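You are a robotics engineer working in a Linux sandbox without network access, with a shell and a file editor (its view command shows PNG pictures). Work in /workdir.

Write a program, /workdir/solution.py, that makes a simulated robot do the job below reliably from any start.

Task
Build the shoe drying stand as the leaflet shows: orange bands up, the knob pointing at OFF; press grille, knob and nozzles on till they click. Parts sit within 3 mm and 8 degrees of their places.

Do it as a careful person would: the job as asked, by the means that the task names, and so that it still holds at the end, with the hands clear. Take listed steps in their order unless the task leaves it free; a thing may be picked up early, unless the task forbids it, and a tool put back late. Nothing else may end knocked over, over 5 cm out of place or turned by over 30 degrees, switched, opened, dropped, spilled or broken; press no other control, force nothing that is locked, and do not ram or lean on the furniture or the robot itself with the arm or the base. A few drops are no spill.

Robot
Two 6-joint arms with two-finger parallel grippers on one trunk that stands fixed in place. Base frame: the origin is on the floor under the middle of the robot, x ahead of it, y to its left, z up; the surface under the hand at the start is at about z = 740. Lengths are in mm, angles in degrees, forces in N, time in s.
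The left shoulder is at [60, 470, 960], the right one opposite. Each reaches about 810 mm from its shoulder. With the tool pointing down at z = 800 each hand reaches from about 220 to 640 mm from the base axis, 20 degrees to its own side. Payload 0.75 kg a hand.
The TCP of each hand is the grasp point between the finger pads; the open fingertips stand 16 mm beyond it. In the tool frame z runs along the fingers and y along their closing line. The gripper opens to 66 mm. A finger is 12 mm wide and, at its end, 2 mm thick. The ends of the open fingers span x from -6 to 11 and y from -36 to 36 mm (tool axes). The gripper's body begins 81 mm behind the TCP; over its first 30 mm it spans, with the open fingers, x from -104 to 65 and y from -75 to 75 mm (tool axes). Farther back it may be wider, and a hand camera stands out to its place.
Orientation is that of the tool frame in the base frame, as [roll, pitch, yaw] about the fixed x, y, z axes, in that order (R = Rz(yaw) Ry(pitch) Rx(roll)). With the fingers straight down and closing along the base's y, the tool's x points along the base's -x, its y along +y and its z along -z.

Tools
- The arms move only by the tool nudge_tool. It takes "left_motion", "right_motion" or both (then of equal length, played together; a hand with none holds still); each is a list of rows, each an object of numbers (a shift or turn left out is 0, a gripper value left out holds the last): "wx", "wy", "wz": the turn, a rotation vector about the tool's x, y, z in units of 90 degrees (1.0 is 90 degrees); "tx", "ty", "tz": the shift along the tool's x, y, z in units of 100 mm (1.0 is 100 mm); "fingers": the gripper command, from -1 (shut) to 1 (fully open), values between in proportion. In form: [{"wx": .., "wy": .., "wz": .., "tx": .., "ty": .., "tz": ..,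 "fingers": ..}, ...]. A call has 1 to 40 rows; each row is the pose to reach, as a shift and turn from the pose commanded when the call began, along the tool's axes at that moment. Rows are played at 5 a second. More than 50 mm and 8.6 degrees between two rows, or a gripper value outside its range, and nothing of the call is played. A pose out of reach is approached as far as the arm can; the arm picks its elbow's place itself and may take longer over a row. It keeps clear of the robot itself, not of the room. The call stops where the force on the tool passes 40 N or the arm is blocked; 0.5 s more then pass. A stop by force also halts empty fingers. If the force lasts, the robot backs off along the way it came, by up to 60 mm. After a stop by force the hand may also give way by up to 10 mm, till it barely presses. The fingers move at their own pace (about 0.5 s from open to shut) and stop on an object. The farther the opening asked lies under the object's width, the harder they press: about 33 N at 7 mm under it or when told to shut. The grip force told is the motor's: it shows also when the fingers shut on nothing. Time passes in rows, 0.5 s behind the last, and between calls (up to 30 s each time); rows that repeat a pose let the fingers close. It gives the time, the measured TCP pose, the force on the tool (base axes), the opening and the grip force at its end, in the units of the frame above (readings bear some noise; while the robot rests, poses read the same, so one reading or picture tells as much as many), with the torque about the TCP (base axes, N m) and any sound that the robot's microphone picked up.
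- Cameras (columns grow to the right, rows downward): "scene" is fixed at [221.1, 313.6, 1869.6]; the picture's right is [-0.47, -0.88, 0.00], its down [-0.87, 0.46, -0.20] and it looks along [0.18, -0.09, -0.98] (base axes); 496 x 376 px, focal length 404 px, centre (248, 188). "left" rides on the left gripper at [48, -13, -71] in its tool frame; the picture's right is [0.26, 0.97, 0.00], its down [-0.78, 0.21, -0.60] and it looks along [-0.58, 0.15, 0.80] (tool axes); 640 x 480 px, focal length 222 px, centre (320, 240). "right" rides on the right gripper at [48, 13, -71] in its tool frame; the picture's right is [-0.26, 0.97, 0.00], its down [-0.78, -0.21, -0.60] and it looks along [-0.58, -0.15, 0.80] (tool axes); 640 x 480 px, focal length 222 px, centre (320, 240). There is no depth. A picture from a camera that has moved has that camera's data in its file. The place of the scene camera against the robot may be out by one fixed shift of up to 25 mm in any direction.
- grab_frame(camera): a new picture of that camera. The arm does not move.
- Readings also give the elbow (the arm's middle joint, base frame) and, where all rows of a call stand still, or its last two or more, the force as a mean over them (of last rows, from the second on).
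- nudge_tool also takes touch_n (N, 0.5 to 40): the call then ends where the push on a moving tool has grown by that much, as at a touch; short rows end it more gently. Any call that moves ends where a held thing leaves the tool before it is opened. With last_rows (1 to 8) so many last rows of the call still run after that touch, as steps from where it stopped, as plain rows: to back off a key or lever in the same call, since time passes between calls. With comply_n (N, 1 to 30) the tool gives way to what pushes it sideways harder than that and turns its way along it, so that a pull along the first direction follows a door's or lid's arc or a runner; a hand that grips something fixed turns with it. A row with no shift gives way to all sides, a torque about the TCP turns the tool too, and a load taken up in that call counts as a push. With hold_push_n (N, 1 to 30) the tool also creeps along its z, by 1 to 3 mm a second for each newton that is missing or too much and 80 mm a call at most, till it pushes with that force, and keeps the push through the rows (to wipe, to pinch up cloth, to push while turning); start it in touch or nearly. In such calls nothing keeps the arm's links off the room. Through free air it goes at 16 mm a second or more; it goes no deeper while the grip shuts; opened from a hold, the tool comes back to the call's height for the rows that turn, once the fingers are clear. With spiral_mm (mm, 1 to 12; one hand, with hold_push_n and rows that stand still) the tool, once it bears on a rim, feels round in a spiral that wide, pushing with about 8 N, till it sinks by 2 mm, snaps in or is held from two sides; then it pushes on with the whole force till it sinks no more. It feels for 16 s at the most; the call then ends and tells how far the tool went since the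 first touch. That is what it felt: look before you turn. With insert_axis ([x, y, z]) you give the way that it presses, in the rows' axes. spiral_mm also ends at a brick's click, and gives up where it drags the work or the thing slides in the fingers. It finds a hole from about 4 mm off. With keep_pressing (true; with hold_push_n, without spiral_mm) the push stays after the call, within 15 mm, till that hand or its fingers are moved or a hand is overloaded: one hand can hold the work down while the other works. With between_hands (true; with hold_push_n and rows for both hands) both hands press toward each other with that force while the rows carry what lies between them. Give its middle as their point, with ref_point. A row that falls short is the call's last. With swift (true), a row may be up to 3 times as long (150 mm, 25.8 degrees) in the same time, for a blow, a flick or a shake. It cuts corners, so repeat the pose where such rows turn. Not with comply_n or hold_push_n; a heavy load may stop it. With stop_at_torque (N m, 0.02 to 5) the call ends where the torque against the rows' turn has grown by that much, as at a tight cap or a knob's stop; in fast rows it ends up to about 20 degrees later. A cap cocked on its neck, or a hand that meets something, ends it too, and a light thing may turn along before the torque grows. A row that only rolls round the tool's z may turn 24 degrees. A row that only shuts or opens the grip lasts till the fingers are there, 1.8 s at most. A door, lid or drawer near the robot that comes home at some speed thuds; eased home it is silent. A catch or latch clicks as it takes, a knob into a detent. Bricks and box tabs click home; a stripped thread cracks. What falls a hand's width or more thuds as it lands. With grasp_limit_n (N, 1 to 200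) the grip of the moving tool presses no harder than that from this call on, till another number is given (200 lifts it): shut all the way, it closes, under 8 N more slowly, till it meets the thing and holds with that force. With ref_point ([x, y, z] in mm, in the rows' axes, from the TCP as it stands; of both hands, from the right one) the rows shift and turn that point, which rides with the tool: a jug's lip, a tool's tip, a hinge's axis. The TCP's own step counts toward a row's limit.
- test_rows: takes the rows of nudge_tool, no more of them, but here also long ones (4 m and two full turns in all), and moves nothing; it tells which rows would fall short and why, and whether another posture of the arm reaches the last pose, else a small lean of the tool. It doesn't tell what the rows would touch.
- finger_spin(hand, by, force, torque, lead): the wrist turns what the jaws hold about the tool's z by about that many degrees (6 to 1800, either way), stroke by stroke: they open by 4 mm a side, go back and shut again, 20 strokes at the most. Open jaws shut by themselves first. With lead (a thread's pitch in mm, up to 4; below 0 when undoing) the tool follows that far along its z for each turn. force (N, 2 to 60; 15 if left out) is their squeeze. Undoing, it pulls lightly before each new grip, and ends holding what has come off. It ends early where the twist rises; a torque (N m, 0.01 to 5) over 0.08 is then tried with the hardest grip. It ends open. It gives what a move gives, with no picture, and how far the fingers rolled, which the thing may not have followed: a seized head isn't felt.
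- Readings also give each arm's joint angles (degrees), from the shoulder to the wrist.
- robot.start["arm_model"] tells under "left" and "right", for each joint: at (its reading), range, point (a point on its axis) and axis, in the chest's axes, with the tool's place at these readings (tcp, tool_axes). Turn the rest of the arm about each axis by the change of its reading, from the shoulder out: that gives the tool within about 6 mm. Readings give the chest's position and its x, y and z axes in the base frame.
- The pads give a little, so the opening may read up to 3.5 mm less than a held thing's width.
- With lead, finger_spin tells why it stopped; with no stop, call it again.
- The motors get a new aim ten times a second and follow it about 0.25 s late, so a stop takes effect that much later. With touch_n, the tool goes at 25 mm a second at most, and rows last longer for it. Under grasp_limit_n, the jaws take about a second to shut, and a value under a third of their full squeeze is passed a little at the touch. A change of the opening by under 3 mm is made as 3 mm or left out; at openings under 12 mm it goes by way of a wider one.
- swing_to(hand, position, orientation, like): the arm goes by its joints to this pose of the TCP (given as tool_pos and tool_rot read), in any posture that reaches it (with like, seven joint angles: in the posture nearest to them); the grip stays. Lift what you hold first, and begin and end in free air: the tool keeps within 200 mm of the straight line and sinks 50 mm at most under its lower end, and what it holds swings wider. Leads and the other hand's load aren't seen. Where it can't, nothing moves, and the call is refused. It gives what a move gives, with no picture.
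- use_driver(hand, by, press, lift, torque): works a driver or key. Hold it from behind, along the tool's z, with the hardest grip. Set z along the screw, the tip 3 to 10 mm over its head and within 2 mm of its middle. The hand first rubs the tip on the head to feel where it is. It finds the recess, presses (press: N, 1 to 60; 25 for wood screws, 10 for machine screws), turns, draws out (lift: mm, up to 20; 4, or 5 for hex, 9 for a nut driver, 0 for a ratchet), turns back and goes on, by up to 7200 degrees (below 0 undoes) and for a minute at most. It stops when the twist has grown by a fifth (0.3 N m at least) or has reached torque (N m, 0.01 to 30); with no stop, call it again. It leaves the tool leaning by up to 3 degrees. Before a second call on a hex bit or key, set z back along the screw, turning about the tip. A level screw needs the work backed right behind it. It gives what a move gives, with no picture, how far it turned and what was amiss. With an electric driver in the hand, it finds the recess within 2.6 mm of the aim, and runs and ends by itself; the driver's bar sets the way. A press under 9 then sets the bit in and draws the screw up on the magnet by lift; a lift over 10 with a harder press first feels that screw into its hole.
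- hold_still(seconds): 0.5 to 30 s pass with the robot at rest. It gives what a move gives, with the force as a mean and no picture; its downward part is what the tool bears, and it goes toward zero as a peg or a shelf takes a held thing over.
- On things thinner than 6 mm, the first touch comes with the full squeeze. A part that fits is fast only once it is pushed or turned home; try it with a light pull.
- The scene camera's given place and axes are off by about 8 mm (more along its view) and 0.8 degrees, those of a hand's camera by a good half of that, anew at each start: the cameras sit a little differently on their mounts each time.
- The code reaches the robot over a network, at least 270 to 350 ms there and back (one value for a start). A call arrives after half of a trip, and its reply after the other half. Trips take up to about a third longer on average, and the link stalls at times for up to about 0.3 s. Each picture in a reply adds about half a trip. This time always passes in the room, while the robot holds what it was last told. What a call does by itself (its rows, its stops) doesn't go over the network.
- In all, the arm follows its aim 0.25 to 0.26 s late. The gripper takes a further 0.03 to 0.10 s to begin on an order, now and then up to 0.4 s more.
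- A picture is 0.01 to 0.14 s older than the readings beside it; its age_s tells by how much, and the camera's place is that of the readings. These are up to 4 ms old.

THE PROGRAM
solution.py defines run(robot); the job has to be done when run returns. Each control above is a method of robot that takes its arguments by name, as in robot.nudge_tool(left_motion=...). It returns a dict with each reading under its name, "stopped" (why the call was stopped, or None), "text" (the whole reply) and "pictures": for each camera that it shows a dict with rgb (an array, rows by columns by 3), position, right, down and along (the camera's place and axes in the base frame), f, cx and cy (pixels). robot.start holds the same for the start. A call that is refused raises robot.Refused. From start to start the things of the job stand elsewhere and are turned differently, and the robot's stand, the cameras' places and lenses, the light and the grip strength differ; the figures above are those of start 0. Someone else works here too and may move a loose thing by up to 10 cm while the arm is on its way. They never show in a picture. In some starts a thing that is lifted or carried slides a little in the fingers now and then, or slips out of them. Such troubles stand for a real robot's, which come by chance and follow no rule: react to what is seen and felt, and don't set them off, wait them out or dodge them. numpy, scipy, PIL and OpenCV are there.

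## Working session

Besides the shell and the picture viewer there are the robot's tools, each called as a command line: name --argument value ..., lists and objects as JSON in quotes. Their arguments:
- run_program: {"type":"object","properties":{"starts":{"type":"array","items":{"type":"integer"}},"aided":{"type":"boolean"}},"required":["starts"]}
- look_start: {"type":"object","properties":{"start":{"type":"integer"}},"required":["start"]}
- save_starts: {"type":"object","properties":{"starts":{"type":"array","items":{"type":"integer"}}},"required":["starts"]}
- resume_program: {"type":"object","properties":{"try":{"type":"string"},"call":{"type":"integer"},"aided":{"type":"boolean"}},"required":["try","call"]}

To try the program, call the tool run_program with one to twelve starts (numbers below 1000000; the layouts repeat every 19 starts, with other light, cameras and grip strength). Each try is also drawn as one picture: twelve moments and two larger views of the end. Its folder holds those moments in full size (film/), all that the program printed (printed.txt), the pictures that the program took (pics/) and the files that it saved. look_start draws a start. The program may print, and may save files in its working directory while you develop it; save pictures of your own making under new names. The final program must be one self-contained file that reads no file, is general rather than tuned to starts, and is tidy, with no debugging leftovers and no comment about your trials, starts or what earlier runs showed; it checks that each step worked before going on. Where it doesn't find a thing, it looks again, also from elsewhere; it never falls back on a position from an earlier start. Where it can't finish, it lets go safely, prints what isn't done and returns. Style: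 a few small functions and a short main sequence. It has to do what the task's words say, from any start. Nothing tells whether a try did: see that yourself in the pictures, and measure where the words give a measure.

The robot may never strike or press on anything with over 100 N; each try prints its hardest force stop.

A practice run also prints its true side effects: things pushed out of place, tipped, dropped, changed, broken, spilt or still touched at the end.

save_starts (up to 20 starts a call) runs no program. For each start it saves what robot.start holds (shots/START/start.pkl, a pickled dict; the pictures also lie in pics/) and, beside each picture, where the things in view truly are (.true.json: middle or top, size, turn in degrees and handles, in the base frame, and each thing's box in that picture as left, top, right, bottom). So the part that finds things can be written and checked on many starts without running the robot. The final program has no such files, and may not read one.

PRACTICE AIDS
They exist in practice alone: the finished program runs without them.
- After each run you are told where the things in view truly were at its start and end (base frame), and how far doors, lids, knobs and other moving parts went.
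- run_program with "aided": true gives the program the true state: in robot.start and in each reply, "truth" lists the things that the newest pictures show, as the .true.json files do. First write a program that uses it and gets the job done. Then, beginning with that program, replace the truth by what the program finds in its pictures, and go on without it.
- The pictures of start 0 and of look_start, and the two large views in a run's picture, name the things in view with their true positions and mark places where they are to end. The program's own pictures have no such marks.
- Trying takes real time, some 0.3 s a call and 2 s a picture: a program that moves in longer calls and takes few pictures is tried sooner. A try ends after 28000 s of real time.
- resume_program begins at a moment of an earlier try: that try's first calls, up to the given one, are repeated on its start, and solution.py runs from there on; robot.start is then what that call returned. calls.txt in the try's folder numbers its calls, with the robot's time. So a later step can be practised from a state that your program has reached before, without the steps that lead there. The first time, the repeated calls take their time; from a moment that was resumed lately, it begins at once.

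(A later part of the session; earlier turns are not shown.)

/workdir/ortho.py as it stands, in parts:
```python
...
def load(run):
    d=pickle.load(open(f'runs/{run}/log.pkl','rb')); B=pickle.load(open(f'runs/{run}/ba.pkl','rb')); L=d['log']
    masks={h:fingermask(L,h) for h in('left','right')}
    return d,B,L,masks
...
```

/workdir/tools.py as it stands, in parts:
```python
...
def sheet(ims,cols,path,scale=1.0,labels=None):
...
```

```bash
cd /workdir; cat ba3.py; cat ba2.py | head -200; cat tools.py; cat ortho.py
```

```text
from ba2 import *
from kin import *
from scipy.sparse import lil_matrix
run=sys.argv[1]
d=pickle.load(open(f'runs/{run}/log.pkl','rb')); init=pickle.load(open(f'runs/{run}/init.pkl','rb')); L=d['log']
T=d['truth']; names=[t['name'] for t in T]; O0=np.array([[*t['centre'][:2],t['yaw']] for t in T]); O=O0.copy()
g=dict(G0); g.update(wx=-90,wy=-30,sx0=-126,sx3=126,top=42)
try: g.update(pickle.load(open('geom.pkl','rb')))
except Exception: pass
for l in L[::15]:
    R,p=fk(joints(l['r'],l['hand']),l['hand']); print(np.round(p-l['r'][l['hand']+'_tool_pos'],1),np.round(np.degrees((Rot.from_matrix(R)*Rot.from_euler('xyz',l['r'][l['hand']+'_tool_rot'],degrees=True).inv()).as_rotvec()),2))
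poses=[None]*len(L)
for h in('left','right'):
    I=[i for i,l in enumerate(L) if l['hand']==h]
    def model(x,i):
        q=joints(L[i]['r'],h); R0,p0=fk(q,h); Rc,c=cam(L[i]['pic']); Rc=orth(Rc)
        R1,p1=fk(q+x[:6],h); return R1@R0.T@Rc,p1+R1@R0.T@(c-p0)+R1@x[6:9]
    def f(x):
        o=[x[:6]/.1,x[6:]/10]
        for i in I:
            if init[i]:
                R,c=model(x,i); o+=[np.degrees(Rot.from_matrix(R@init[i][0].T).as_rotvec())/.7,(c-init[i][1])/4]
        return np.concatenate(o)
    s=least_squares(f,np.zeros(9),loss='cauchy'); print(h,np.round(np.degrees(s.x[:6]),1),s.x[6:].round(1))
    for i in I: poses[i]=model(s.x,i)
masks={h:fingermask(L,h) for h in('left','right')}
imgs=[l['pic']['rgb'].astype(np.float32) for l in L]
g.update(cup_h=15,ced_h=30,fil_h=19,long_h=130)
keys=[k for k in g if k not in('cup_h','ced_h','fil_h','long_h','cup_hole','cup_t','short_h','sp_disc','w_out','kx','ky','k_h')]
for it,ks in enumerate([(8,6,4),(4,3),(3,2),(2,)]):
    Ms=[]
    for i,l in enumerate(L):
        for k in ks:
            M=match(imgs[i],masks[l['hand']],*poses[i],names,O,g,k)
            R,c,r=refine(*poses[i],pts(M,names,O,g),np.concatenate([m[5] for m in M]),np.concatenate([m[6] for m in M])); poses[i]=(R,c)
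        Ms.append(M)
    # joint gauss-newton (Schur by dense normal equations)
    for _ in range(3):
        ng=len(keys); no=len(O)*3; N=ng+no+3; H=np.zeros((N,N)); b=np.zeros(N); allr=[]; back=[]
        base=[[world(P,O[oi]) for P,w in parts(nm,g)] for oi,nm in enumerate(names)]
        var=[]
        for k in keys:
            g2=dict(g); g2[k]+=.05; var.append([[world(P,O[oi]) for P,w in parts(nm,g2)] for oi,nm in enumerate(names)])
        for j in range(3):
            O2=O.copy(); O2[:,j]+=.05; var.append([[world(P,O2[oi]) for P,w in parts(nm,g)] for oi,nm in enumerate(names)])
        covs=[]
        for i,M in enumerate(Ms):
            n=np.concatenate([m[5] for m in M]); u=np.concatenate([m[6] for m in M]); oid=np.concatenate([[m[0]]*len(m[5]) for m in M])
            PP=lambda B:np.concatenate([B[m[0]][m[1]][m[2]]*(1-m[4])+B[m[0]][m[1]][m[3]]*m[4] for m in M])
            R,c=poses[i]; res=lambda P,R=R,c=c:((proj(R,c,P)[0]-u)*n).sum(1)
            P=PP(base); r=res(P); J=np.zeros((len(r),N))
            for j in range(ng): J[:,j]=(res(PP(var[j]))-r)/.05
            for j in range(3): J[np.arange(len(r)),ng+oid*3+j]=(res(PP(var[ng+j]))-r)/.05
            uu=(u-[319.5,239.5])/222.2
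            J[:,-1]=(uu*n).sum(1); J[:,-2]=(uu*n).sum(1)*(uu**2).sum(1); J[:,-3]=1
            Jp=np.array([(res(P,rv(e*1e-4)@R)-r)/1e-4 for e in np.eye(3)]+[(res(P,R,c+e*.02)-r)/.02 for e in np.eye(3)]).T
            w=1/(1+(r/.5)**2); A=Jp.T@(Jp*w[:,None]); Ai=np.linalg.inv(A+np.eye(6)*1e-6); B=Jp.T@(J*w[:,None]); gp=Jp.T@(w*r)
            H+=J.T@(J*w[:,None])-B.T@Ai@B; b+=J.T@(w*r)-B.T@Ai@gp; back.append((Ai,B,gp)); allr.append(r); covs.append(Ai)
        pw=np.r_[np.full(ng,.01),np.full(no,30.),1e-3,1e-3,1e-3]; b[ng:ng+no]+=30*(O-O0).ravel()
        free=-np.linalg.solve(H+np.diag(pw),b); pw[-3:]=1e9
        dx=-np.linalg.solve(H+np.diag(pw),b)
        for j,k in enumerate(keys): g[k]+=dx[j]
        O+=dx[ng:ng+no].reshape(-1,3)
        for i,(Ai,B,gp) in enumerate(back):
            e=-Ai@(gp+B@dx); poses[i]=(rv(e[:3])@poses[i][0],poses[i][1]+e[3:])
    print(it,'median res',np.median(np.abs(np.concatenate(allr))),'bias,k1,df',free[-3:].round(2))
print({k:round(float(v),1) for k,v in g.items()}); print((O-O0).round(1).T)
pickle.dump(g,open('geom.pkl','wb'))
pickle.dump(dict(poses=poses,covs=covs,O=O,frac=[(np.abs(r)<.5).mean() for r in allr],n=[len(r) for r in allr]),open(f'runs/{run}/ba.pkl','wb'))
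from ba import *
import sys
LUM=np.array([.3,.5,.2]); BLUE=np.array([-1,0,1.]); WARM=np.array([1,0,-1.]); 
G0=dict(cup_r0=25,cup_r1=28,cup_h=15,cup_hole=13,cup_t=2,ced_r=12,ced_h=30,fil_r=18,fil_h=19,tube_r=15,short_h=85,long_h=130,
        sx0=-127,sx1=-42,sx2=42,sx3=127,sy=35,sp_r=12,sp_disc=9.5,sp_h=77,top=45,wx=-95,wy=-35,w_in=19,w_out=23,w_h=53,L=170,W=75,bev=2,bevb=2,kx=85,ky=-35,k_h=59)
def ring(r,z,n=32,c=(0,0)):
    a=np.arange(n)*2*np.pi/n
    return np.c_[c[0]+r*np.cos(a),c[1]+r*np.sin(a),np.full(n,z,float)]
def parts(name,g):
    """list of (points, w, mode) ; mode hull"""
    if name=='drip cup': return [(np.r_[ring(g['cup_r0'],0),ring(g['cup_r1'],g['cup_h'])],BLUE)]
    if name=='cedar insert': return [(np.r_[ring(g['ced_r'],0,20),ring(g['ced_r'],g['ced_h'],20)],WARM)]
    if name=='air filter': return [(np.r_[ring(g['fil_r'],0),ring(g['fil_r'],g['fil_h'])],WARM)]
    if name=='long air tube': return [(np.r_[ring(g['tube_r'],0,20),ring(g['tube_r'],g['long_h'],20)],-LUM)]
    if name=='drying stand base':
        o=[]
        for i in range(4):
            c=(g['sx%d'%i],g['sy'])
            o.append((np.r_[ring(g['sp_r'],g['top'],20,c),ring(g['sp_r'],g['sp_h'],20,c)],-LUM))
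        o.append((ring(g['w_in'],g['w_h'],32,(g['wx'],g['wy'])),-LUM))
        b=g['bev']; L,W,t=g['L'],g['W'],g['top']
        P=[(sx*l,sy*w,z) for sx in(-1,1) for sy in(-1,1) for l,w,z in((L-b,W-b,t),(L,W-b,t-b),(L-b,W,t-b),(L,W-b,g['bevb']),(L-b,W,g['bevb']),(L-b,W-b,0))]
        o.append((np.array(P,float),LUM))
        return o
    return []
def samples(U,step=4):
    h=cv2.convexHull(U.astype(np.float32),returnPoints=False)[:,0]
    a,b=h,np.roll(h,-1); out=[]
    ctr=U[h].mean(0)
    for i,j in zip(a,b):
        d=U[j]-U[i]; l=np.linalg.norm(d)
        if l<1e-3: continue
        n=np.array([d[1],-d[0]])/l
        if n@(U[i]-ctr)<0: n=-n
        k=max(1,min(int(l/step),25))
        for t in (np.arange(k)+.5)/k: out.append((i,j,t,*n))
    return np.array(out)
def search(img,mask,u,n,w,k):
    s=np.arange(-k-1,k+1.01,0.5)
    X=(u[:,None]+n[:,None]*s[None,:,None]).astype(np.float32)
    v=cv2.remap(img,X[...,0],X[...,1],cv2.INTER_LINEAR)@w
    m=cv2.remap(mask,X[...,0],X[...,1],cv2.INTER_NEAREST,borderValue=1).max(1)
    g=v[:,:-2]-v[:,2:]; s=s[1:-1]
    j=np.argmax((g*np.exp(-.5*(s/k)**2))[:,1:-1],1)+1
    I=np.arange(len(u)); a,b,c=g[I,j-1],g[I,j],g[I,j+1]
    off=s[j]+0.5*np.clip(0.5*(a-c)/np.minimum(a-2*b+c,-1e-6),-1,1)
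    return off,(b>6)&(m==0)&(b>=a)&(b>=c)
def world(P,o): return Rot.from_euler('z',o[2],degrees=True).apply(P)+[o[0],o[1],740]
def match(img,mask,R,c,names,O,g,k):
    out=[]
    for oi,nm in enumerate(names):
        for pi,(P,w) in enumerate(parts(nm,g)):
            Pw=world(P,O[oi]); U,z=proj(R,c,Pw)
            if z.min()<25 or (np.abs(U-[320,240])>[320,240]).any(1).all(): continue
            S=samples(U); i,j,t=S[:,0].astype(int),S[:,1].astype(int),S[:,2:3]; n=S[:,3:]
            u=proj(R,c,Pw[i]*(1-t)+Pw[j]*t)[0]
            off,ok=search(img,mask,u,n,w,k)
            if ok.sum()>3: out.append((oi,pi,i[ok],j[ok],t[ok],n[ok],(u+n*off[:,None])[ok]))
    return out
def fingermask(L,h):
    m=np.percentile(np.array([l['pic']['rgb'].max(2) for l in L if l['hand']==h]),85,axis=0)<62
    return cv2.dilate(m.astype(np.uint8),np.ones((5,5)))
def pts(M,names,O,g):
    cache={}
    out=[]
    for oi,pi,i,j,t,n,u in M:
        if oi not in cache: cache[oi]=[world(P,O[oi]) for P,w in parts(names[oi],g)]
        P=cache[oi][pi]; out.append(P[i]*(1-t)+P[j]*t)
    return np.concatenate(out)
def refine(R,c,P,n,u,f=222.2):
    def r(x): return np.r_[((proj(Rot.from_rotvec(x[:3]).as_matrix()@R,c+x[3:],P,f)[0]-u)*n).sum(1),x[:3]/.1,x[3:]/30]
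    s=least_squares(r,np.zeros(6),loss='cauchy',f_scale=.6,x_scale=[.01]*3+[1]*3)
    return Rot.from_rotvec(s.x[:3]).as_matrix()@R,c+s.x[3:],s.fun[:-6]
def draw(rgb,R,c,names,O,g,s=2):
    im=cv2.resize(rgb,None,fx=s,fy=s,interpolation=cv2.INTER_CUBIC)
    for oi,nm in enumerate(names):
        for P,w in parts(nm,g):
            U,z=proj(R,c,world(P,O[oi]))
            if z.min()>25: cv2.polylines(im,[cv2.convexHull((((U+.5)*s-.5)*16).astype(np.int32))],True,(0,255,0),1,cv2.LINE_AA,4)
    return im
if __name__=='__main__':
    run='004_start0'
    d=pickle.load(open(f'runs/{run}/log.pkl','rb')); init=pickle.load(open(f'runs/{run}/init.pkl','rb'))
    T=d['truth']; names=[t['name'] for t in T]; O=np.array([[*t['centre'][:2],t['yaw']] for t in T])
    sheet([draw(d['log'][i]['pic']['rgb'],*init[i],names,O,G0,1.25) for i in (0,12,18,15)],2,'v/a.png')
import numpy as np, cv2, pickle
def sheet(ims,cols,path,scale=1.0,labels=None):
    out=[]
    for i,im in enumerate(ims):
        im=np.ascontiguousarray(im)
        if scale!=1: im=cv2.resize(im,None,fx=scale,fy=scale,interpolation=cv2.INTER_AREA if scale<1 else cv2.INTER_CUBIC)
        else: im=im.copy()
        cv2.putText(im,str(labels[i] if labels else i),(4,16),0,0.55,(255,255,0),2)
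        out.append(im)
    H=max(o.shape[0] for o in out); W=max(o.shape[1] for o in out)
    out=[np.pad(o,((0,H-o.shape[0]),(0,W-o.shape[1]),(0,0))) for o in out]
    while len(out)%cols: out.append(out[0]*0)
    cv2.imwrite(path,np.vstack([np.hstack(out[i:i+cols]) for i in range(0,len(out),cols)])[:,:,::-1])
from ba2 import *
def load(run):
    d=pickle.load(open(f'runs/{run}/log.pkl','rb')); B=pickle.load(open(f'runs/{run}/ba.pkl','rb')); L=d['log']
    masks={h:fingermask(L,h) for h in('left','right')}
    return d,B,L,masks
def ortho(D,P,n=12):
    d,B,L,masks=D; ctr=P.reshape(-1,3).mean(0); sc=[]
    for i,l in enumerate(L):
        if B['frac'][i]<.7: continue
        U,z=proj(*B['poses'][i],P); U=U.astype(np.float32)
        m=cv2.remap(masks[l['hand']],U[...,0],U[...,1],cv2.INTER_NEAREST,borderValue=1)|(z<10)
        if m.mean()<.3:
            im=cv2.remap(l['pic']['rgb'],U[...,0],U[...,1],cv2.INTER_CUBIC).astype(float); im[m>0]=np.nan; sc.append((z.mean(),im))
    sc.sort(key=lambda a:a[0]); return np.nan_to_num(np.nanmedian([s[1] for s in sc[:n]],axis=0)).astype(np.uint8)
def grid(im,xs,ys,step=10):
    im=im.copy()
    for v in np.arange(np.ceil(xs.min()/step)*step,xs.max(),step):
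        c=int(np.argmin(abs(xs-v))); im[::4,c]=(0,255,0); cv2.putText(im,'%d'%v,(c+1,im.shape[0]-4),0,.35,(0,255,0))
    for v in np.arange(np.ceil(ys.min()/step)*step,ys.max(),step):
        c=int(np.argmin(abs(ys-v))); im[c,::4]=(0,255,0); cv2.putText(im,'%d'%v,(1,c-1),0,.35,(0,255,0))
    return im
if __name__=='__main__':
    D=load('004_start15'); d,B,L,masks=D
    out=[]
    for cx,cy,z in((88,-40,45.5),(88,-40,59),(-88,-40,54),(-44,32,76)):
        xs=np.arange(-40,40,.2)+cx; ys=np.arange(40,-40,-.2)+cy; X,Y=np.meshgrid(xs,ys)
        P=world(np.c_[X.ravel(),Y.ravel(),np.full(X.size,z)],B['O'][0]).reshape(*X.shape,3); out.append(grid(ortho(D,P),xs,ys))
    D=load('004_start0'); d,B,L,masks=D
    # vertical sections through things
    for c,yaw in(((481,612),152),((328,55),0),((297,418),0),((362,513),0)):
        if yaw: 
            xs=np.arange(-40,40,.2); ys=np.arange(40,-40,-.2); X,Y=np.meshgrid(xs,ys); P=world(np.c_[X.ravel(),Y.ravel(),np.full(X.size,20.5)],[*c,yaw])
        else:
            z={328:85,297:130,362:15}[c[0]]; xs=np.arange(-40,40,.2); ys=np.arange(40,-40,-.2); X,Y=np.meshgrid(xs,ys); P=world(np.c_[X.ravel(),Y.ravel(),np.full(X.size,z)],[*c,0])
        out.append(grid(ortho(D,P.reshape(*X.shape,3)),xs,ys))
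    sheet(out,4,'v/a.png')
```

View /workdir/start0/pics/000_scene.png

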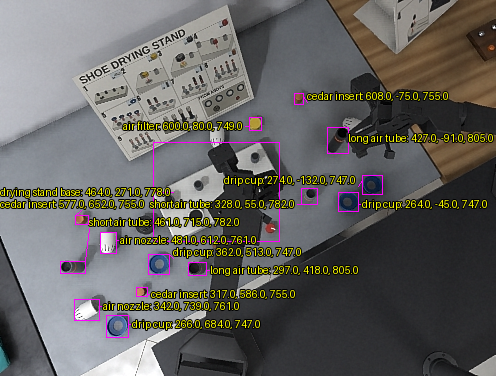

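```bash
cd /workdir; export OMP_NUM_THREADS=1; python -c "
import pickle
from tools import *
d=pickle.load(open('runs/007_start3/log.pkl','rb'))
L=d['log']
sheet([l['pic']['rgb'] for l in L[1:]][::2],3,'v/a.png',0.8)
print(L[1]['r'].keys()); print({k:v for k,v in L[1]['pic'].items() if k!='rgb'})
print(L[1]['r']['text'])
"; cat shots/3/pics/000_scene.true.json | head -c 1500; cat km.py; ls runs
```

```text
dict_keys(['stopped', 'text', 't', 'left_tool_pos', 'left_tool_rot', 'left_wrist_force', 'left_mean force', 'left_torque', 'left_finger_gap', 'left_finger_force', 'left_joint angles', 'left_elbow', 'right_tool_pos', 'right_tool_rot', 'right_wrist_force', 'right_mean force', 'right_torque', 'right_finger_gap', 'right_finger_force', 'right_joint angles', 'right_elbow', 'chest position', 'chest axes', 'pictures'])
{'position': array([ 288.5,  671.9, 1059.6]), 'right': array([-5.726e-01,  8.199e-01, -3.000e-04]), 'down': array([0.6634, 0.4635, 0.5873]), 'along': array([ 0.4817,  0.336 , -0.8094]), 'f': 222.2, 'cx': 320.0, 'cy': 240.0, 'age_s': 0.04}
t: 10.2
left_tool_pos: [328.9, 700.3, 988.0]
left_tool_rot: [-179.8, -0.5, -159.8]
left_wrist_force: [0.2, 1.4, 1.9]
left_mean force: [0.8, 0.75, 3.08]
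left_torque: [-0.06, 0.15, -0.02]
left_finger_gap: 65.9
left_finger_force: 0.1
left_joint angles: [-40.6, 0.9, 0.0, 102.8, 0.0, 76.9, -20.5]
left_elbow: [109.1, 511.9, 1258.7]
right_tool_pos: [300.2, -560.0, 1074.9]
right_tool_rot: [179.9, -1.1, 159.8]
right_wrist_force: [4.4, -0.9, 2.3]
right_mean force: [4.41, -1.05, 2.28]
right_torque: [-0.05, 0.17, 0.01]
right_finger_gap: 65.9
right_finger_force: 0.1
right_joint angles: [-20.6, -18.6, 0.0, 106.4, 0.0, 93.3, -0.4]
right_elbow: [23.0, -456.0, 1263.0]
chest position: [-0.0, -0.1, 959.8]
chest axes: [[1.0, 0.0, 0.0], [0.0, 1.0, 0.0], [0.0, 0.0, 1.0]]
{"time_s": 0.0, "things": [{"name": "drying stand base", "centre": [563.0, 275.0, 778.0], "size": [340.0, 150.0, 77.0], "yaw": -90.0, "tilt": 0, "foot_top_z": [740.0, 817.0], "box": [191, 87, 322, 193]}, {"name": "drip cup", "centre": [327.0, 554.0, 747.0], "size": [56.0, 56.0, 15.0], "yaw": 0.0, "tilt": 0, "foot_top_z": [740.0, 755.0], "box": [113, 155, 134, 175]}, {"name": "short air tube", "centre": [704.0, 162.0, 782.0], "size": [32.0, 30.0, 85.0], "yaw": 125.0, "tilt": 0, "foot_top_z": [740.0, 825.0], "box": [308, 102, 324, 125]}, {"name": "cedar insert", "centre": [698.0, 477.0, 755.0], "size": [24.0, 24.0, 30.0], "yaw": 73.0, "tilt": 0, "foot_top_z": [740.0, 770.0], "box": [212, 62, 221, 75]}, {"name": "drip cup", "centre": [555.0, -112.0, 747.0], "size": [56.0, 56.0, 15.0], "yaw": -119.0, "tilt": 0, "foot_top_z": [740.0, 755.0], "box": [368, 201, 390, 221]}, {"name": "short air tube", "centre": [681.0, 286.0, 782.0], "size": [32.0, 30.0, 85.0], "yaw": -42.0, "tilt": 0, "foot_top_z": [740.0, 825.0], "box": [265, 88, 279, 111]}, {"name": "cedar insert", "centre": [400.0, 521.0, 755.0], "size": [24.0, 24.0, 30.0], "yaw": -106.0, "tilt": 0, "foot_top_z": [740.0, 770.0],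 "box": [142, 142, 150, 153]}, {"name": "drip cup", "centre": [479.0, 540.0, 747.0], "size": [56.0, 56.0, 15.0], "yaw": -140.0, "tilt": 0, "foot_top_z": [740.0, 755.0]}, {"name": "long air tube", "centre": [497.0, -6.0, 805.0], "size": [32.0, 30.0, 130.0], "yaw": -10.0, "tilt": 0, "foot_top_z": [740.0, 870.from ba2 import *
from kin import *
np.set_printoptions(linewidth=200,suppress=True,precision=2)
def grav(q,h):
    R,p,P,A=fk(q,h,True)
    coms=[(1,0.8,(P[1]+P[2])/2+(P[2]-P[1])*.2),(2,.8,P[2]+(P[4]-P[2])*.5),(4,.9,P[4]+(p-P[4])*.45),(5,.1,p+R@[-80,0,-105])]
    t=np.zeros(6)
    for j0,m,c in coms:
        for j in range(j0+1): t[j]+=A[j]@np.cross(c-P[j],[0,0,-9.8*m])/1000
    return t
for run in ('004_start0','004_start15'):
    d=pickle.load(open(f'runs/{run}/log.pkl','rb')); B=pickle.load(open(f'runs/{run}/ba.pkl','rb')); L=d['log']
    for h in('left','right'):
        I=[i for i,l in enumerate(L) if l['hand']==h and B['frac'][i]>.7 and B['n'][i]>150]
        Q={i:joints(L[i]['r'],h) for i in I}; Gt={i:grav(Q[i],h) for i in I}
        def model(x,i):
            q=Q[i]; R0,p0=fk(q,h); Rc,c=cam(L[i]['pic']); Rc=orth(Rc)
            dq=np.radians(x[:6]+x[12:18]*Gt[i])
            R1,p1=fk(q+dq,h); return R1@rv(np.radians(x[9:12]))@R0.T@Rc,p1+R1@R0.T@(c-p0)+R1@x[6:9]
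        def err(x):
            o=[]
            for i in I:
                R,c=model(x,i); o.append(np.r_[np.degrees(Rot.from_matrix(B['poses'][i][0]@R.T).as_rotvec()),B['poses'][i][1]-c])
            return np.array(o)
        for nm,pri in (('off',np.r_[[5]*6,[5]*3,[.6]*3,[1e-4]*6]),('off+grav',np.r_[[5]*6,[5]*3,[.6]*3,[3]*6])):
            s=least_squares(lambda x:np.r_[(err(x)/[.2,.2,.2,1,1,1]).ravel(),x/pri],np.zeros(18),loss='soft_l1')
            E=err(s.x); print(run,h,len(I),nm,s.x,'\n    rms',E.std(0),'mean',E.mean(0))
        # residual in joint space
        JJ=[]
        for i,e in zip(I,E):
            R,p,P,A=fk(Q[i],h,True); c=B['poses'][i][1]
            J=np.r_[A.T,np.cross(A,c-P).T*np.pi/180]; JJ.append(np.linalg.solve(J,e))
        print('    joint residual rms',np.array(JJ).std(0))
        if run=='004_start0' and h=='left':
            for k,i in enumerate(I[:22]): print(i,JJ[k],np.sign(Q[i]-joints(L[i-1]['r'],h)).astype(int),Gt[i])
002_start1
003_start0
004_start0
004_start15
005_start0
005_start3
006_start15
007_start0
007_start1
007_start2
007_start3
007_start4
007_start5
007_start6
007_start7
007_start8
007_start9
```

View /workdir/v/a.png

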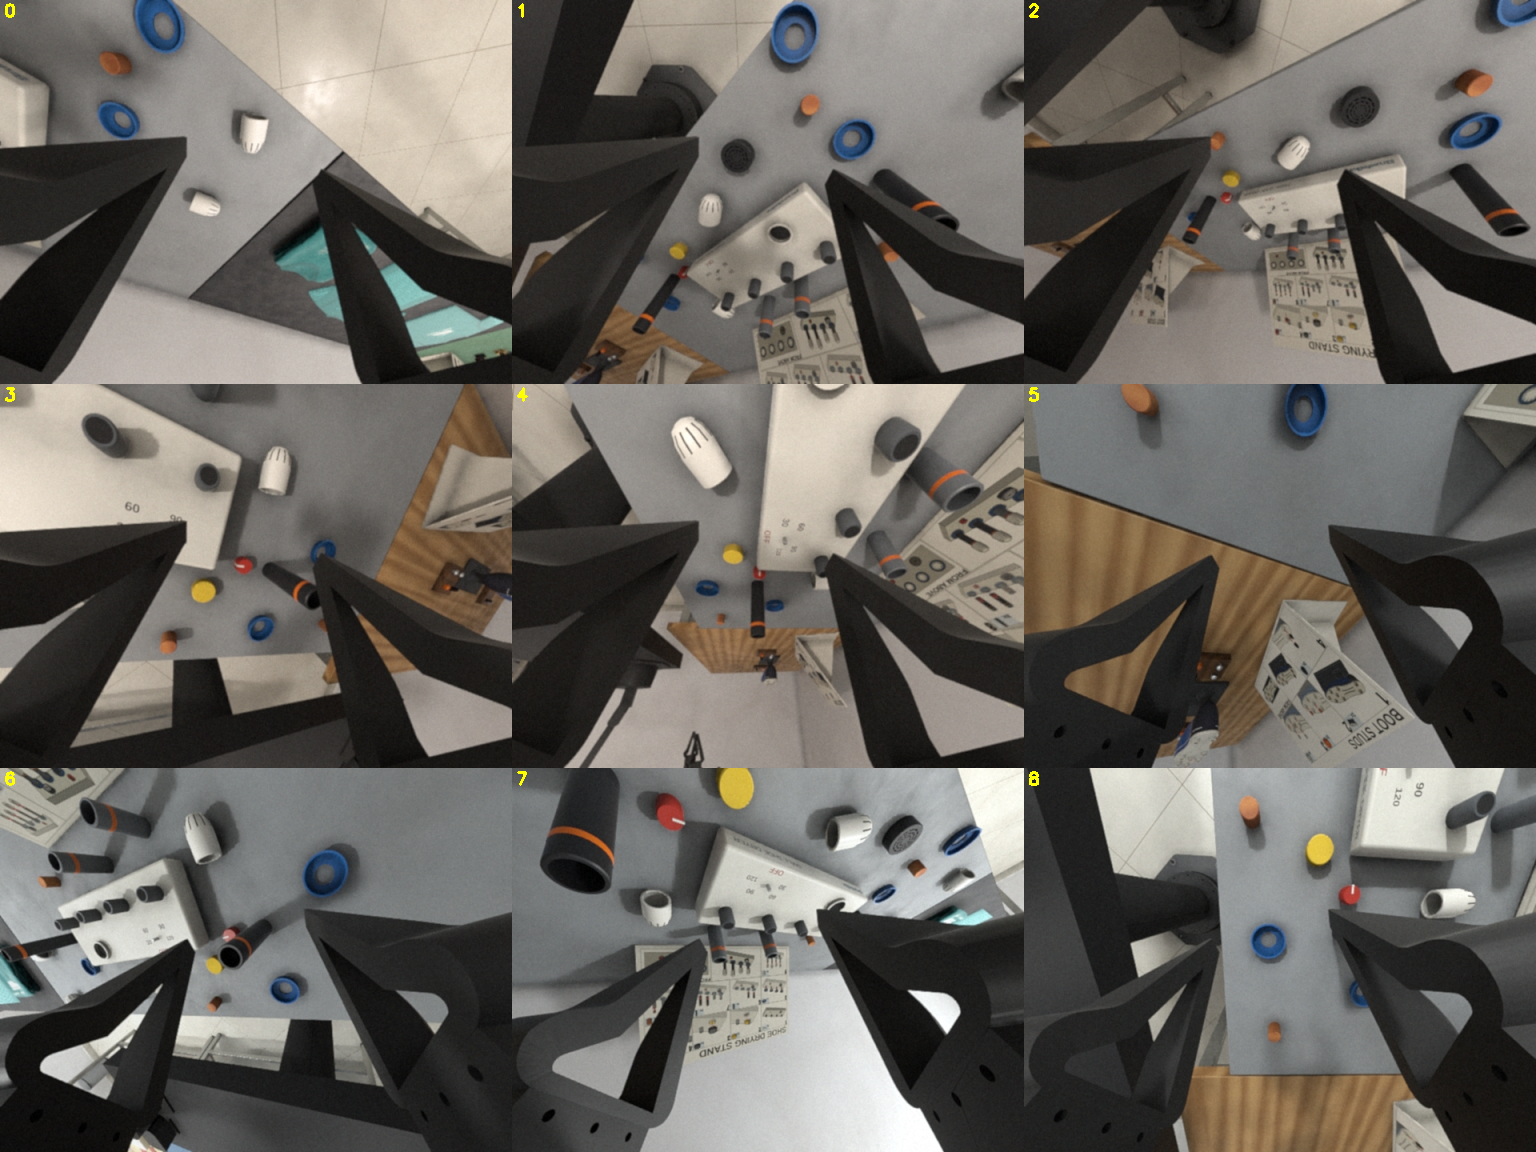

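run_program --starts '[10,11,12,13,14,15,16,17,18]'

```text
start 10: the program ran to its end; ended at 93 s after 60 calls; force stops 0; side effects: none; picture: runs/008_start10/film.png
truly, at the start (base frame, mm): drying stand base middle [552.0, 261.0, 778.0], turned 85.0 degrees; drip cup middle [360.0, 671.0, 747.0], turned 147.0 degrees; short air tube middle [668.0, -33.0, 782.0], turned -154.0 degrees; cedar insert middle [691.0, 463.0, 755.0], turned -17.0 degrees; drip cup middle [401.0, 97.0, 747.0], turned 79.0 degrees; short air tube middle [683.0, 183.0, 782.0], turned 66.0 degrees; cedar insert middle [606.0, 492.0, 755.0], turned -20.0 degrees; drip cup middle [484.0, 606.0, 747.0], turned 70.0 degrees; long air tube middle [413.0, -101.0, 805.0], turned -53.0 degrees; cedar insert middle [671.0, 120.0, 755.0], turned 7.0 degrees; drip cup middle [415.0, -15.0, 747.0], turned 121.0 degrees; long air tube middle [597.0, 658.0, 805.0], turned 10.0 degrees; cedar insert middle [312.0, -140.0, 755.0], turned 81.0 degrees; air filter middle [343.0, 232.0, 749.0], turned 89.0 degrees; air nozzle middle [692.0, 280.0, 761.0], turned -129.0 degrees; air nozzle middle [574.0, 559.0, 761.0], turned 119.0 degrees
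truly, at the end (base frame, mm): drying stand base middle [552.0, 261.0, 778.0], turned 85.0 degrees; drip cup middle [360.0, 671.0, 747.0], turned 147.0 degrees; short air tube middle [668.0, -33.0, 782.0], turned -154.0 degrees; cedar insert middle [691.0, 463.0, 755.0], turned -17.0 degrees; drip cup middle [401.0, 97.0, 747.0], turned 79.0 degrees; short air tube middle [683.0, 183.0, 782.0], turned 66.0 degrees; cedar insert middle [606.0, 492.0, 755.0], turned -20.0 degrees; drip cup middle [484.0, 606.0, 747.0], turned 70.0 degrees; long air tube middle [413.0, -101.0, 805.0], turned -53.0 degrees; cedar insert middle [671.0, 120.0, 755.0], turned 7.0 degrees; drip cup middle [415.0, -15.0, 747.0], turned 121.0 degrees; long air tube middle [597.0, 658.0, 805.0], turned 10.0 degrees; cedar insert middle [312.0, -140.0, 755.0], turned 81.0 degrees; air filter middle [343.0, 232.0, 749.0], turned 89.0 degrees; air nozzle middle [692.0, 280.0, 761.0], turned -129.0 degrees; air nozzle middle [574.0, 559.0, 761.0], turned 119.0 degrees

start 11: the program ran to its end; ended at 90 s after 60 calls; force stops 0; side effects: none; picture: runs/008_start11/film.png
truly, at the start (base frame, mm): drying stand base middle [511.0, 277.0, 778.0], turned -104.0 degrees; drip cup middle [294.0, 735.0, 747.0], turned 114.0 degrees; short air tube middle [446.0, -209.0, 782.0], turned -21.0 degrees; cedar insert middle [558.0, 687.0, 755.0], turned 24.0 degrees; drip cup middle [349.0, -33.0, 747.0], turned -17.0 degrees; short air tube middle [648.0, 636.0, 782.0], turned 78.0 degrees; cedar insert middle [394.0, 692.0, 755.0], turned -60.0 degrees; drip cup middle [433.0, 540.0, 747.0], turned -160.0 degrees; long air tube middle [273.0, 245.0, 805.0], turned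 150.0 degrees; cedar insert middle [346.0, 263.0, 755.0], turned 23.0 degrees; drip cup middle [325.0, -171.0, 747.0], turned -161.0 degrees; long air tube middle [328.0, 599.0, 805.0], turned 63.0 degrees; cedar insert middle [333.0, 44.0, 755.0], turned -172.0 degrees; air filter middle [571.0, -49.0, 749.0], turned -57.0 degrees; air nozzle middle [582.0, 537.0, 761.0], turned -134.0 degrees; air nozzle middle [348.0, 472.0, 761.0], turned -170.0 degrees
truly, at the end (base frame, mm): drying stand base middle [511.0, 277.0, 778.0], turned -104.0 degrees; drip cup middle [294.0, 735.0, 747.0], turned 114.0 degrees; short air tube middle [446.0, -209.0, 782.0], turned -21.0 degrees; cedar insert middle [558.0, 687.0, 755.0], turned 24.0 degrees; drip cup middle [349.0, -33.0, 747.0], turned -17.0 degrees; short air tube middle [648.0, 636.0, 782.0], turned 78.0 degrees; cedar insert middle [394.0, 692.0, 755.0], turned -60.0 degrees; drip cup middle [433.0, 540.0, 747.0], turned -160.0 degrees; long air tube middle [273.0, 245.0, 805.0], turned 150.0 degrees; cedar insert middle [346.0, 263.0, 755.0], turned 23.0 degrees; drip cup middle [325.0, -171.0, 747.0], turned -161.0 degrees; long air tube middle [328.0, 599.0, 805.0], turned 63.0 degrees; cedar insert middle [333.0, 44.0, 755.0], turned -172.0 degrees; air filter middle [571.0, -49.0, 749.0], turned -57.0 degrees; air nozzle middle [582.0, 537.0, 761.0], turned -134.0 degrees; air nozzle middle [348.0, 472.0, 761.0], turned -170.0 degrees

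start 12: the program ran to its end; ended at 94 s after 60 calls; force stops 0; side effects: none; picture: runs/008_start12/film.png
truly, at the start (base frame, mm): drying stand base middle [550.0, 125.0, 778.0], turned -84.0 degrees; drip cup middle [416.0, 362.0, 747.0], turned 145.0 degrees; short air tube middle [503.0, -308.0, 782.0], turned 29.0 degrees; cedar insert middle [409.0, 103.0, 755.0], turned 118.0 degrees; drip cup middle [421.0, -176.0, 747.0], turned -55.0 degrees; short air tube middle [571.0, 421.0, 782.0], turned -36.0 degrees; cedar insert middle [430.0, 245.0, 755.0], turned 87.0 degrees; drip cup middle [571.0, 495.0, 747.0], turned 19.0 degrees; long air tube middle [569.0, -152.0, 805.0], turned 178.0 degrees; cedar insert middle [615.0, -215.0, 755.0], turned 137.0 degrees; drip cup middle [414.0, -362.0, 747.0], turned -65.0 degrees; long air tube middle [568.0, 344.0, 805.0], turned -15.0 degrees; cedar insert middle [410.0, -16.0, 755.0], turned -93.0 degrees; air filter middle [585.0, -97.0, 749.0], turned -74.0 degrees; air nozzle middle [447.0, 480.0, 761.0], turned 28.0 degrees; air nozzle middle [745.0, 448.0, 761.0], turned -4.0 degrees
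truly, at the end (base frame, mm): drying stand base middle [550.0, 125.0, 778.0], turned -84.0 degrees; drip cup middle [416.0, 362.0, 747.0], turned 145.0 degrees; short air tube middle [503.0, -308.0, 782.0], turned 29.0 degrees; cedar insert middle [409.0, 103.0, 755.0], turned 118.0 degrees; drip cup middle [421.0, -176.0, 747.0], turned -55.0 degrees; short air tube middle [571.0, 421.0, 782.0], turned -36.0 degrees; cedar insert middle [430.0, 245.0, 755.0], turned 87.0 degrees; drip cup middle [571.0, 495.0, 747.0], turned 19.0 degrees; long air tube middle [569.0, -152.0, 805.0], turned 178.0 degrees; cedar insert middle [615.0, -215.0, 755.0], turned 137.0 degrees; drip cup middle [414.0, -362.0, 747.0], turned -65.0 degrees; long air tube middle [568.0, 344.0, 805.0], turned -15.0 degrees; cedar insert middle [410.0, -16.0, 755.0], turned -93.0 degrees; air filter middle [585.0, -97.0, 749.0], turned -74.0 degrees; air nozzle middle [447.0, 480.0, 761.0], turned 28.0 degrees; air nozzle middle [745.0, 448.0, 761.0], turned -4.0 degrees

start 13: the program ran to its end; ended at 90 s after 60 calls; force stops 0; side effects: none; picture: runs/008_start13/film.png
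truly, at the start (base frame, mm): drying stand base middle [560.0, 129.0, 778.0], turned -71.0 degrees; drip cup middle [331.0, 541.0, 747.0], turned -104.0 degrees; short air tube middle [577.0, -349.0, 782.0], turned -116.0 degrees; cedar insert middle [723.0, 437.0, 755.0], turned 102.0 degrees; drip cup middle [592.0, -166.0, 747.0], turned 48.0 degrees; short air tube middle [377.0, 377.0, 782.0], turned 58.0 degrees; cedar insert middle [439.0, 548.0, 755.0], turned -160.0 degrees; drip cup middle [515.0, 602.0, 747.0], turned 94.0 degrees; long air tube middle [331.0, 135.0, 805.0], turned -25.0 degrees; cedar insert middle [387.0, -143.0, 755.0], turned -64.0 degrees; drip cup middle [401.0, -215.0, 747.0], turned -5.0 degrees; long air tube middle [538.0, 459.0, 805.0], turned -124.0 degrees; cedar insert middle [318.0, -249.0, 755.0], turned 118.0 degrees; air filter middle [307.0, -23.0, 749.0], turned 40.0 degrees; air nozzle middle [572.0, 379.0, 761.0], turned 113.0 degrees; air nozzle middle [484.0, 387.0, 761.0], turned 177.0 degrees
truly, at the end (base frame, mm): drying stand base middle [560.0, 129.0, 778.0], turned -71.0 degrees; drip cup middle [331.0, 541.0, 747.0], turned -104.0 degrees; short air tube middle [577.0, -349.0, 782.0], turned -116.0 degrees; cedar insert middle [723.0, 437.0, 755.0], turned 102.0 degrees; drip cup middle [592.0, -166.0, 747.0], turned 48.0 degrees; short air tube middle [377.0, 377.0, 782.0], turned 58.0 degrees; cedar insert middle [439.0, 548.0, 755.0], turned -160.0 degrees; drip cup middle [515.0, 602.0, 747.0], turned 94.0 degrees; long air tube middle [331.0, 135.0, 805.0], turned -25.0 degrees; cedar insert middle [387.0, -143.0, 755.0], turned -64.0 degrees; drip cup middle [401.0, -215.0, 747.0], turned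 -5.0 degrees; long air tube middle [538.0, 459.0, 805.0], turned -124.0 degrees; cedar insert middle [318.0, -249.0, 755.0], turned 118.0 degrees; air filter middle [307.0, -23.0, 749.0], turned 40.0 degrees; air nozzle middle [572.0, 379.0, 761.0], turned 113.0 degrees; air nozzle middle [484.0, 387.0, 761.0], turned 177.0 degrees

start 14: the program ran to its end; ended at 96 s after 60 calls; force stops 0; side effects: none; picture: runs/008_start14/film.png
truly, at the start (base frame, mm): drying stand base middle [560.0, 132.0, 778.0], turned 65.0 degrees; drip cup middle [468.0, 402.0, 747.0], turned 176.0 degrees; short air tube middle [303.0, 22.0, 782.0], turned -75.0 degrees; cedar insert middle [433.0, 569.0, 755.0], turned 108.0 degrees; drip cup middle [550.0, -111.0, 747.0], turned -7.0 degrees; short air tube middle [450.0, 512.0, 782.0], turned 178.0 degrees; cedar insert middle [575.0, 414.0, 755.0], turned -138.0 degrees; drip cup middle [318.0, 443.0, 747.0], turned 140.0 degrees; long air tube middle [343.0, -58.0, 805.0], turned -62.0 degrees; cedar insert middle [318.0, 115.0, 755.0], turned -64.0 degrees; drip cup middle [393.0, -184.0, 747.0], turned 48.0 degrees; long air tube middle [375.0, 521.0, 805.0], turned -5.0 degrees; cedar insert middle [335.0, 240.0, 755.0], turned 174.0 degrees; air filter middle [272.0, 233.0, 749.0], turned 176.0 degrees; air nozzle middle [623.0, 488.0, 761.0], turned -81.0 degrees; air nozzle middle [519.0, 490.0, 761.0], turned -152.0 degrees
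truly, at the end (base frame, mm): drying stand base middle [560.0, 132.0, 778.0], turned 65.0 degrees; drip cup middle [468.0, 402.0, 747.0], turned 176.0 degrees; short air tube middle [303.0, 22.0, 782.0], turned -75.0 degrees; cedar insert middle [433.0, 569.0, 755.0], turned 108.0 degrees; drip cup middle [550.0, -111.0, 747.0], turned -7.0 degrees; short air tube middle [450.0, 512.0, 782.0], turned 178.0 degrees; cedar insert middle [575.0, 414.0, 755.0], turned -138.0 degrees; drip cup middle [318.0, 443.0, 747.0], turned 140.0 degrees; long air tube middle [343.0, -58.0, 805.0], turned -62.0 degrees; cedar insert middle [318.0, 115.0, 755.0], turned -64.0 degrees; drip cup middle [393.0, -184.0, 747.0], turned 48.0 degrees; long air tube middle [375.0, 521.0, 805.0], turned -5.0 degrees; cedar insert middle [335.0, 240.0, 755.0], turned 174.0 degrees; air filter middle [272.0, 233.0, 749.0], turned 176.0 degrees; air nozzle middle [623.0, 488.0, 761.0], turned -81.0 degrees; air nozzle middle [519.0, 490.0, 761.0], turned -152.0 degrees

start 15: the program ran to its end; ended at 92 s after 60 calls; force stops 0; side effects: none; picture: runs/008_start15/film.png
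truly, at the start (base frame, mm): drying stand base middle [529.0, 210.0, 778.0], turned -94.0 degrees; drip cup middle [439.0, 693.0, 747.0], turned -113.0 degrees; short air tube middle [602.0, -144.0, 782.0], turned -128.0 degrees; cedar insert middle [517.0, 533.0, 755.0], turned -84.0 degrees; drip cup middle [515.0, -206.0, 747.0], turned 46.0 degrees; short air tube middle [314.0, 371.0, 782.0], turned 150.0 degrees; cedar insert middle [442.0, 545.0, 755.0], turned 61.0 degrees; drip cup middle [373.0, 509.0, 747.0], turned 156.0 degrees; long air tube middle [490.0, -63.0, 805.0], turned 150.0 degrees; cedar insert middle [354.0, -241.0, 755.0], turned 7.0 degrees; drip cup middle [410.0, -15.0, 747.0], turned 15.0 degrees; long air tube middle [403.0, 376.0, 805.0], turned -163.0 degrees; cedar insert middle [317.0, 46.0, 755.0], turned -64.0 degrees; air filter middle [489.0, 471.0, 749.0], turned 156.0 degrees; air nozzle middle [746.0, 608.0, 761.0], turned -19.0 degrees; air nozzle middle [339.0, 676.0, 761.0], turned -62.0 degrees
truly, at the end (base frame, mm): drying stand base middle [529.0, 210.0, 778.0], turned -94.0 degrees; drip cup middle [439.0, 693.0, 747.0], turned -113.0 degrees; short air tube middle [602.0, -144.0, 782.0], turned -128.0 degrees; cedar insert middle [517.0, 533.0, 755.0], turned -84.0 degrees; drip cup middle [515.0, -206.0, 747.0], turned 46.0 degrees; short air tube middle [314.0, 371.0, 782.0], turned 150.0 degrees; cedar insert middle [442.0, 545.0, 755.0], turned 61.0 degrees; drip cup middle [373.0, 509.0, 747.0], turned 156.0 degrees; long air tube middle [490.0, -63.0, 805.0], turned 150.0 degrees; cedar insert middle [354.0, -241.0, 755.0], turned 7.0 degrees; drip cup middle [410.0, -15.0, 747.0], turned 15.0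 degrees; long air tube middle [403.0, 376.0, 805.0], turned -163.0 degrees; cedar insert middle [317.0, 46.0, 755.0], turned -64.0 degrees; air filter middle [489.0, 471.0, 749.0], turned 156.0 degrees; air nozzle middle [746.0, 608.0, 761.0], turned -19.0 degrees; air nozzle middle [339.0, 676.0, 761.0], turned -62.0 degrees

start 16: the program ran to its end; ended at 92 s after 60 calls; force stops 0; side effects: none; picture: runs/008_start16/film.png
truly, at the start (base frame, mm): drying stand base middle [520.0, 114.0, 778.0], turned -92.0 degrees; drip cup middle [671.0, 372.0, 747.0], turned 154.0 degrees; short air tube middle [402.0, -138.0, 782.0], turned -37.0 degrees; cedar insert middle [383.0, 534.0, 755.0], turned -167.0 degrees; drip cup middle [377.0, -261.0, 747.0], turned -86.0 degrees; short air tube middle [628.0, 451.0, 782.0], turned 65.0 degrees; cedar insert middle [522.0, 331.0, 755.0], turned -14.0 degrees; drip cup middle [378.0, 302.0, 747.0], turned 26.0 degrees; long air tube middle [486.0, -150.0, 805.0], turned -120.0 degrees; cedar insert middle [333.0, 75.0, 755.0], turned 24.0 degrees; drip cup middle [400.0, -342.0, 747.0], turned 9.0 degrees; long air tube middle [459.0, 499.0, 805.0], turned 174.0 degrees; cedar insert middle [548.0, -120.0, 755.0], turned 158.0 degrees; air filter middle [386.0, 17.0, 749.0], turned -17.0 degrees; air nozzle middle [526.0, 501.0, 761.0], turned 126.0 degrees; air nozzle middle [686.0, 190.0, 761.0], turned -170.0 degrees
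truly, at the end (base frame, mm): drying stand base middle [520.0, 114.0, 778.0], turned -92.0 degrees; drip cup middle [671.0, 372.0, 747.0], turned 154.0 degrees; short air tube middle [402.0, -138.0, 782.0], turned -37.0 degrees; cedar insert middle [383.0, 534.0, 755.0], turned -167.0 degrees; drip cup middle [377.0, -261.0, 747.0], turned -86.0 degrees; short air tube middle [628.0, 451.0, 782.0], turned 65.0 degrees; cedar insert middle [522.0, 331.0, 755.0], turned -14.0 degrees; drip cup middle [378.0, 302.0, 747.0], turned 26.0 degrees; long air tube middle [486.0, -150.0, 805.0], turned -120.0 degrees; cedar insert middle [333.0, 75.0, 755.0], turned 24.0 degrees; drip cup middle [400.0, -342.0, 747.0], turned 9.0 degrees; long air tube middle [459.0, 499.0, 805.0], turned 174.0 degrees; cedar insert middle [548.0, -120.0, 755.0], turned 158.0 degrees; air filter middle [386.0, 17.0, 749.0], turned -17.0 degrees; air nozzle middle [526.0, 501.0, 761.0], turned 126.0 degrees; air nozzle middle [686.0, 190.0, 761.0], turned -170.0 degrees

start 17: the program ran to its end; ended at 91 s after 60 calls; force stops 0; side effects: none; picture: runs/008_start17/film.png
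truly, at the start (base frame, mm): drying stand base middle [513.0, 175.0, 778.0], turned -90.0 degrees; drip cup middle [287.0, 560.0, 747.0], turned 154.0 degrees; short air tube middle [651.0, 75.0, 782.0], turned -30.0 degrees; cedar insert middle [490.0, 459.0, 755.0], turned 112.0 degrees; drip cup middle [300.0, -88.0, 747.0], turned 45.0 degrees; short air tube middle [654.0, 531.0, 782.0], turned -141.0 degrees; cedar insert middle [298.0, 342.0, 755.0], turned -133.0 degrees; drip cup middle [409.0, 450.0, 747.0], turned 175.0 degrees; long air tube middle [603.0, -228.0, 805.0], turned -166.0 degrees; cedar insert middle [353.0, 219.0, 755.0], turned -51.0 degrees; drip cup middle [338.0, -196.0, 747.0], turned 127.0 degrees; long air tube middle [386.0, 347.0, 805.0], turned 89.0 degrees; cedar insert middle [390.0, 3.0, 755.0], turned -3.0 degrees; air filter middle [374.0, 157.0, 749.0], turned -78.0 degrees; air nozzle middle [387.0, 582.0, 761.0], turned 38.0 degrees; air nozzle middle [547.0, 544.0, 761.0], turned 159.0 degrees
truly, at the end (base frame, mm): drying stand base middle [513.0, 175.0, 778.0], turned -90.0 degrees; drip cup middle [287.0, 560.0, 747.0], turned 154.0 degrees; short air tube middle [651.0, 75.0, 782.0], turned -30.0 degrees; cedar insert middle [490.0, 459.0, 755.0], turned 112.0 degrees; drip cup middle [300.0, -88.0, 747.0], turned 45.0 degrees; short air tube middle [654.0, 531.0, 782.0], turned -141.0 degrees; cedar insert middle [298.0, 342.0, 755.0], turned -133.0 degrees; drip cup middle [409.0, 450.0, 747.0], turned 175.0 degrees; long air tube middle [603.0, -228.0, 805.0], turned -166.0 degrees; cedar insert middle [353.0, 219.0, 755.0], turned -51.0 degrees; drip cup middle [338.0, -196.0, 747.0], turned 127.0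 degrees; long air tube middle [386.0, 347.0, 805.0], turned 89.0 degrees; cedar insert middle [390.0, 3.0, 755.0], turned -3.0 degrees; air filter middle [374.0, 157.0, 749.0], turned -78.0 degrees; air nozzle middle [387.0, 582.0, 761.0], turned 38.0 degrees; air nozzle middle [547.0, 544.0, 761.0], turned 159.0 degrees

start 18: the program ran to its end; ended at 92 s after 60 calls; force stops 0; side effects: none; picture: runs/008_start18/film.png
truly, at the start (base frame, mm): drying stand base middle [547.0, 79.0, 778.0], turned -92.0 degrees; drip cup middle [325.0, 571.0, 747.0], turned -37.0 degrees; short air tube middle [653.0, -149.0, 782.0], turned -5.0 degrees; cedar insert middle [301.0, 336.0, 755.0], turned -78.0 degrees; drip cup middle [391.0, 190.0, 747.0], turned 132.0 degrees; short air tube middle [559.0, 510.0, 782.0], turned -20.0 degrees; cedar insert middle [482.0, 280.0, 755.0], turned 179.0 degrees; drip cup middle [367.0, 413.0, 747.0], turned -36.0 degrees; long air tube middle [337.0, -137.0, 805.0], turned -43.0 degrees; cedar insert middle [569.0, -126.0, 755.0], turned 83.0 degrees; drip cup middle [431.0, -241.0, 747.0], turned 3.0 degrees; long air tube middle [635.0, 408.0, 805.0], turned 128.0 degrees; cedar insert middle [337.0, -323.0, 755.0], turned 115.0 degrees; air filter middle [308.0, 24.0, 749.0], turned 3.0 degrees; air nozzle middle [535.0, 651.0, 761.0], turned -25.0 degrees; air nozzle middle [545.0, 337.0, 761.0], turned -95.0 degrees
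truly, at the end (base frame, mm): drying stand base middle [547.0, 79.0, 778.0], turned -92.0 degrees; drip cup middle [325.0, 571.0, 747.0], turned -37.0 degrees; short air tube middle [653.0, -149.0, 782.0], turned -5.0 degrees; cedar insert middle [301.0, 336.0, 755.0], turned -78.0 degrees; drip cup middle [391.0, 190.0, 747.0], turned 132.0 degrees; short air tube middle [559.0, 510.0, 782.0], turned -20.0 degrees; cedar insert middle [482.0, 280.0, 755.0], turned 179.0 degrees; drip cup middle [367.0, 413.0, 747.0], turned -36.0 degrees; long air tube middle [337.0, -137.0, 805.0], turned -43.0 degrees; cedar insert middle [569.0, -126.0, 755.0], turned 83.0 degrees; drip cup middle [431.0, -241.0, 747.0], turned 3.0 degrees; long air tube middle [635.0, 408.0, 805.0], turned 128.0 degrees; cedar insert middle [337.0, -323.0, 755.0], turned 115.0 degrees; air filter middle [308.0, 24.0, 749.0], turned 3.0 degrees; air nozzle middle [535.0, 651.0, 761.0], turned -25.0 degrees; air nozzle middle [545.0, 337.0, 761.0], turned -95.0 degrees
```

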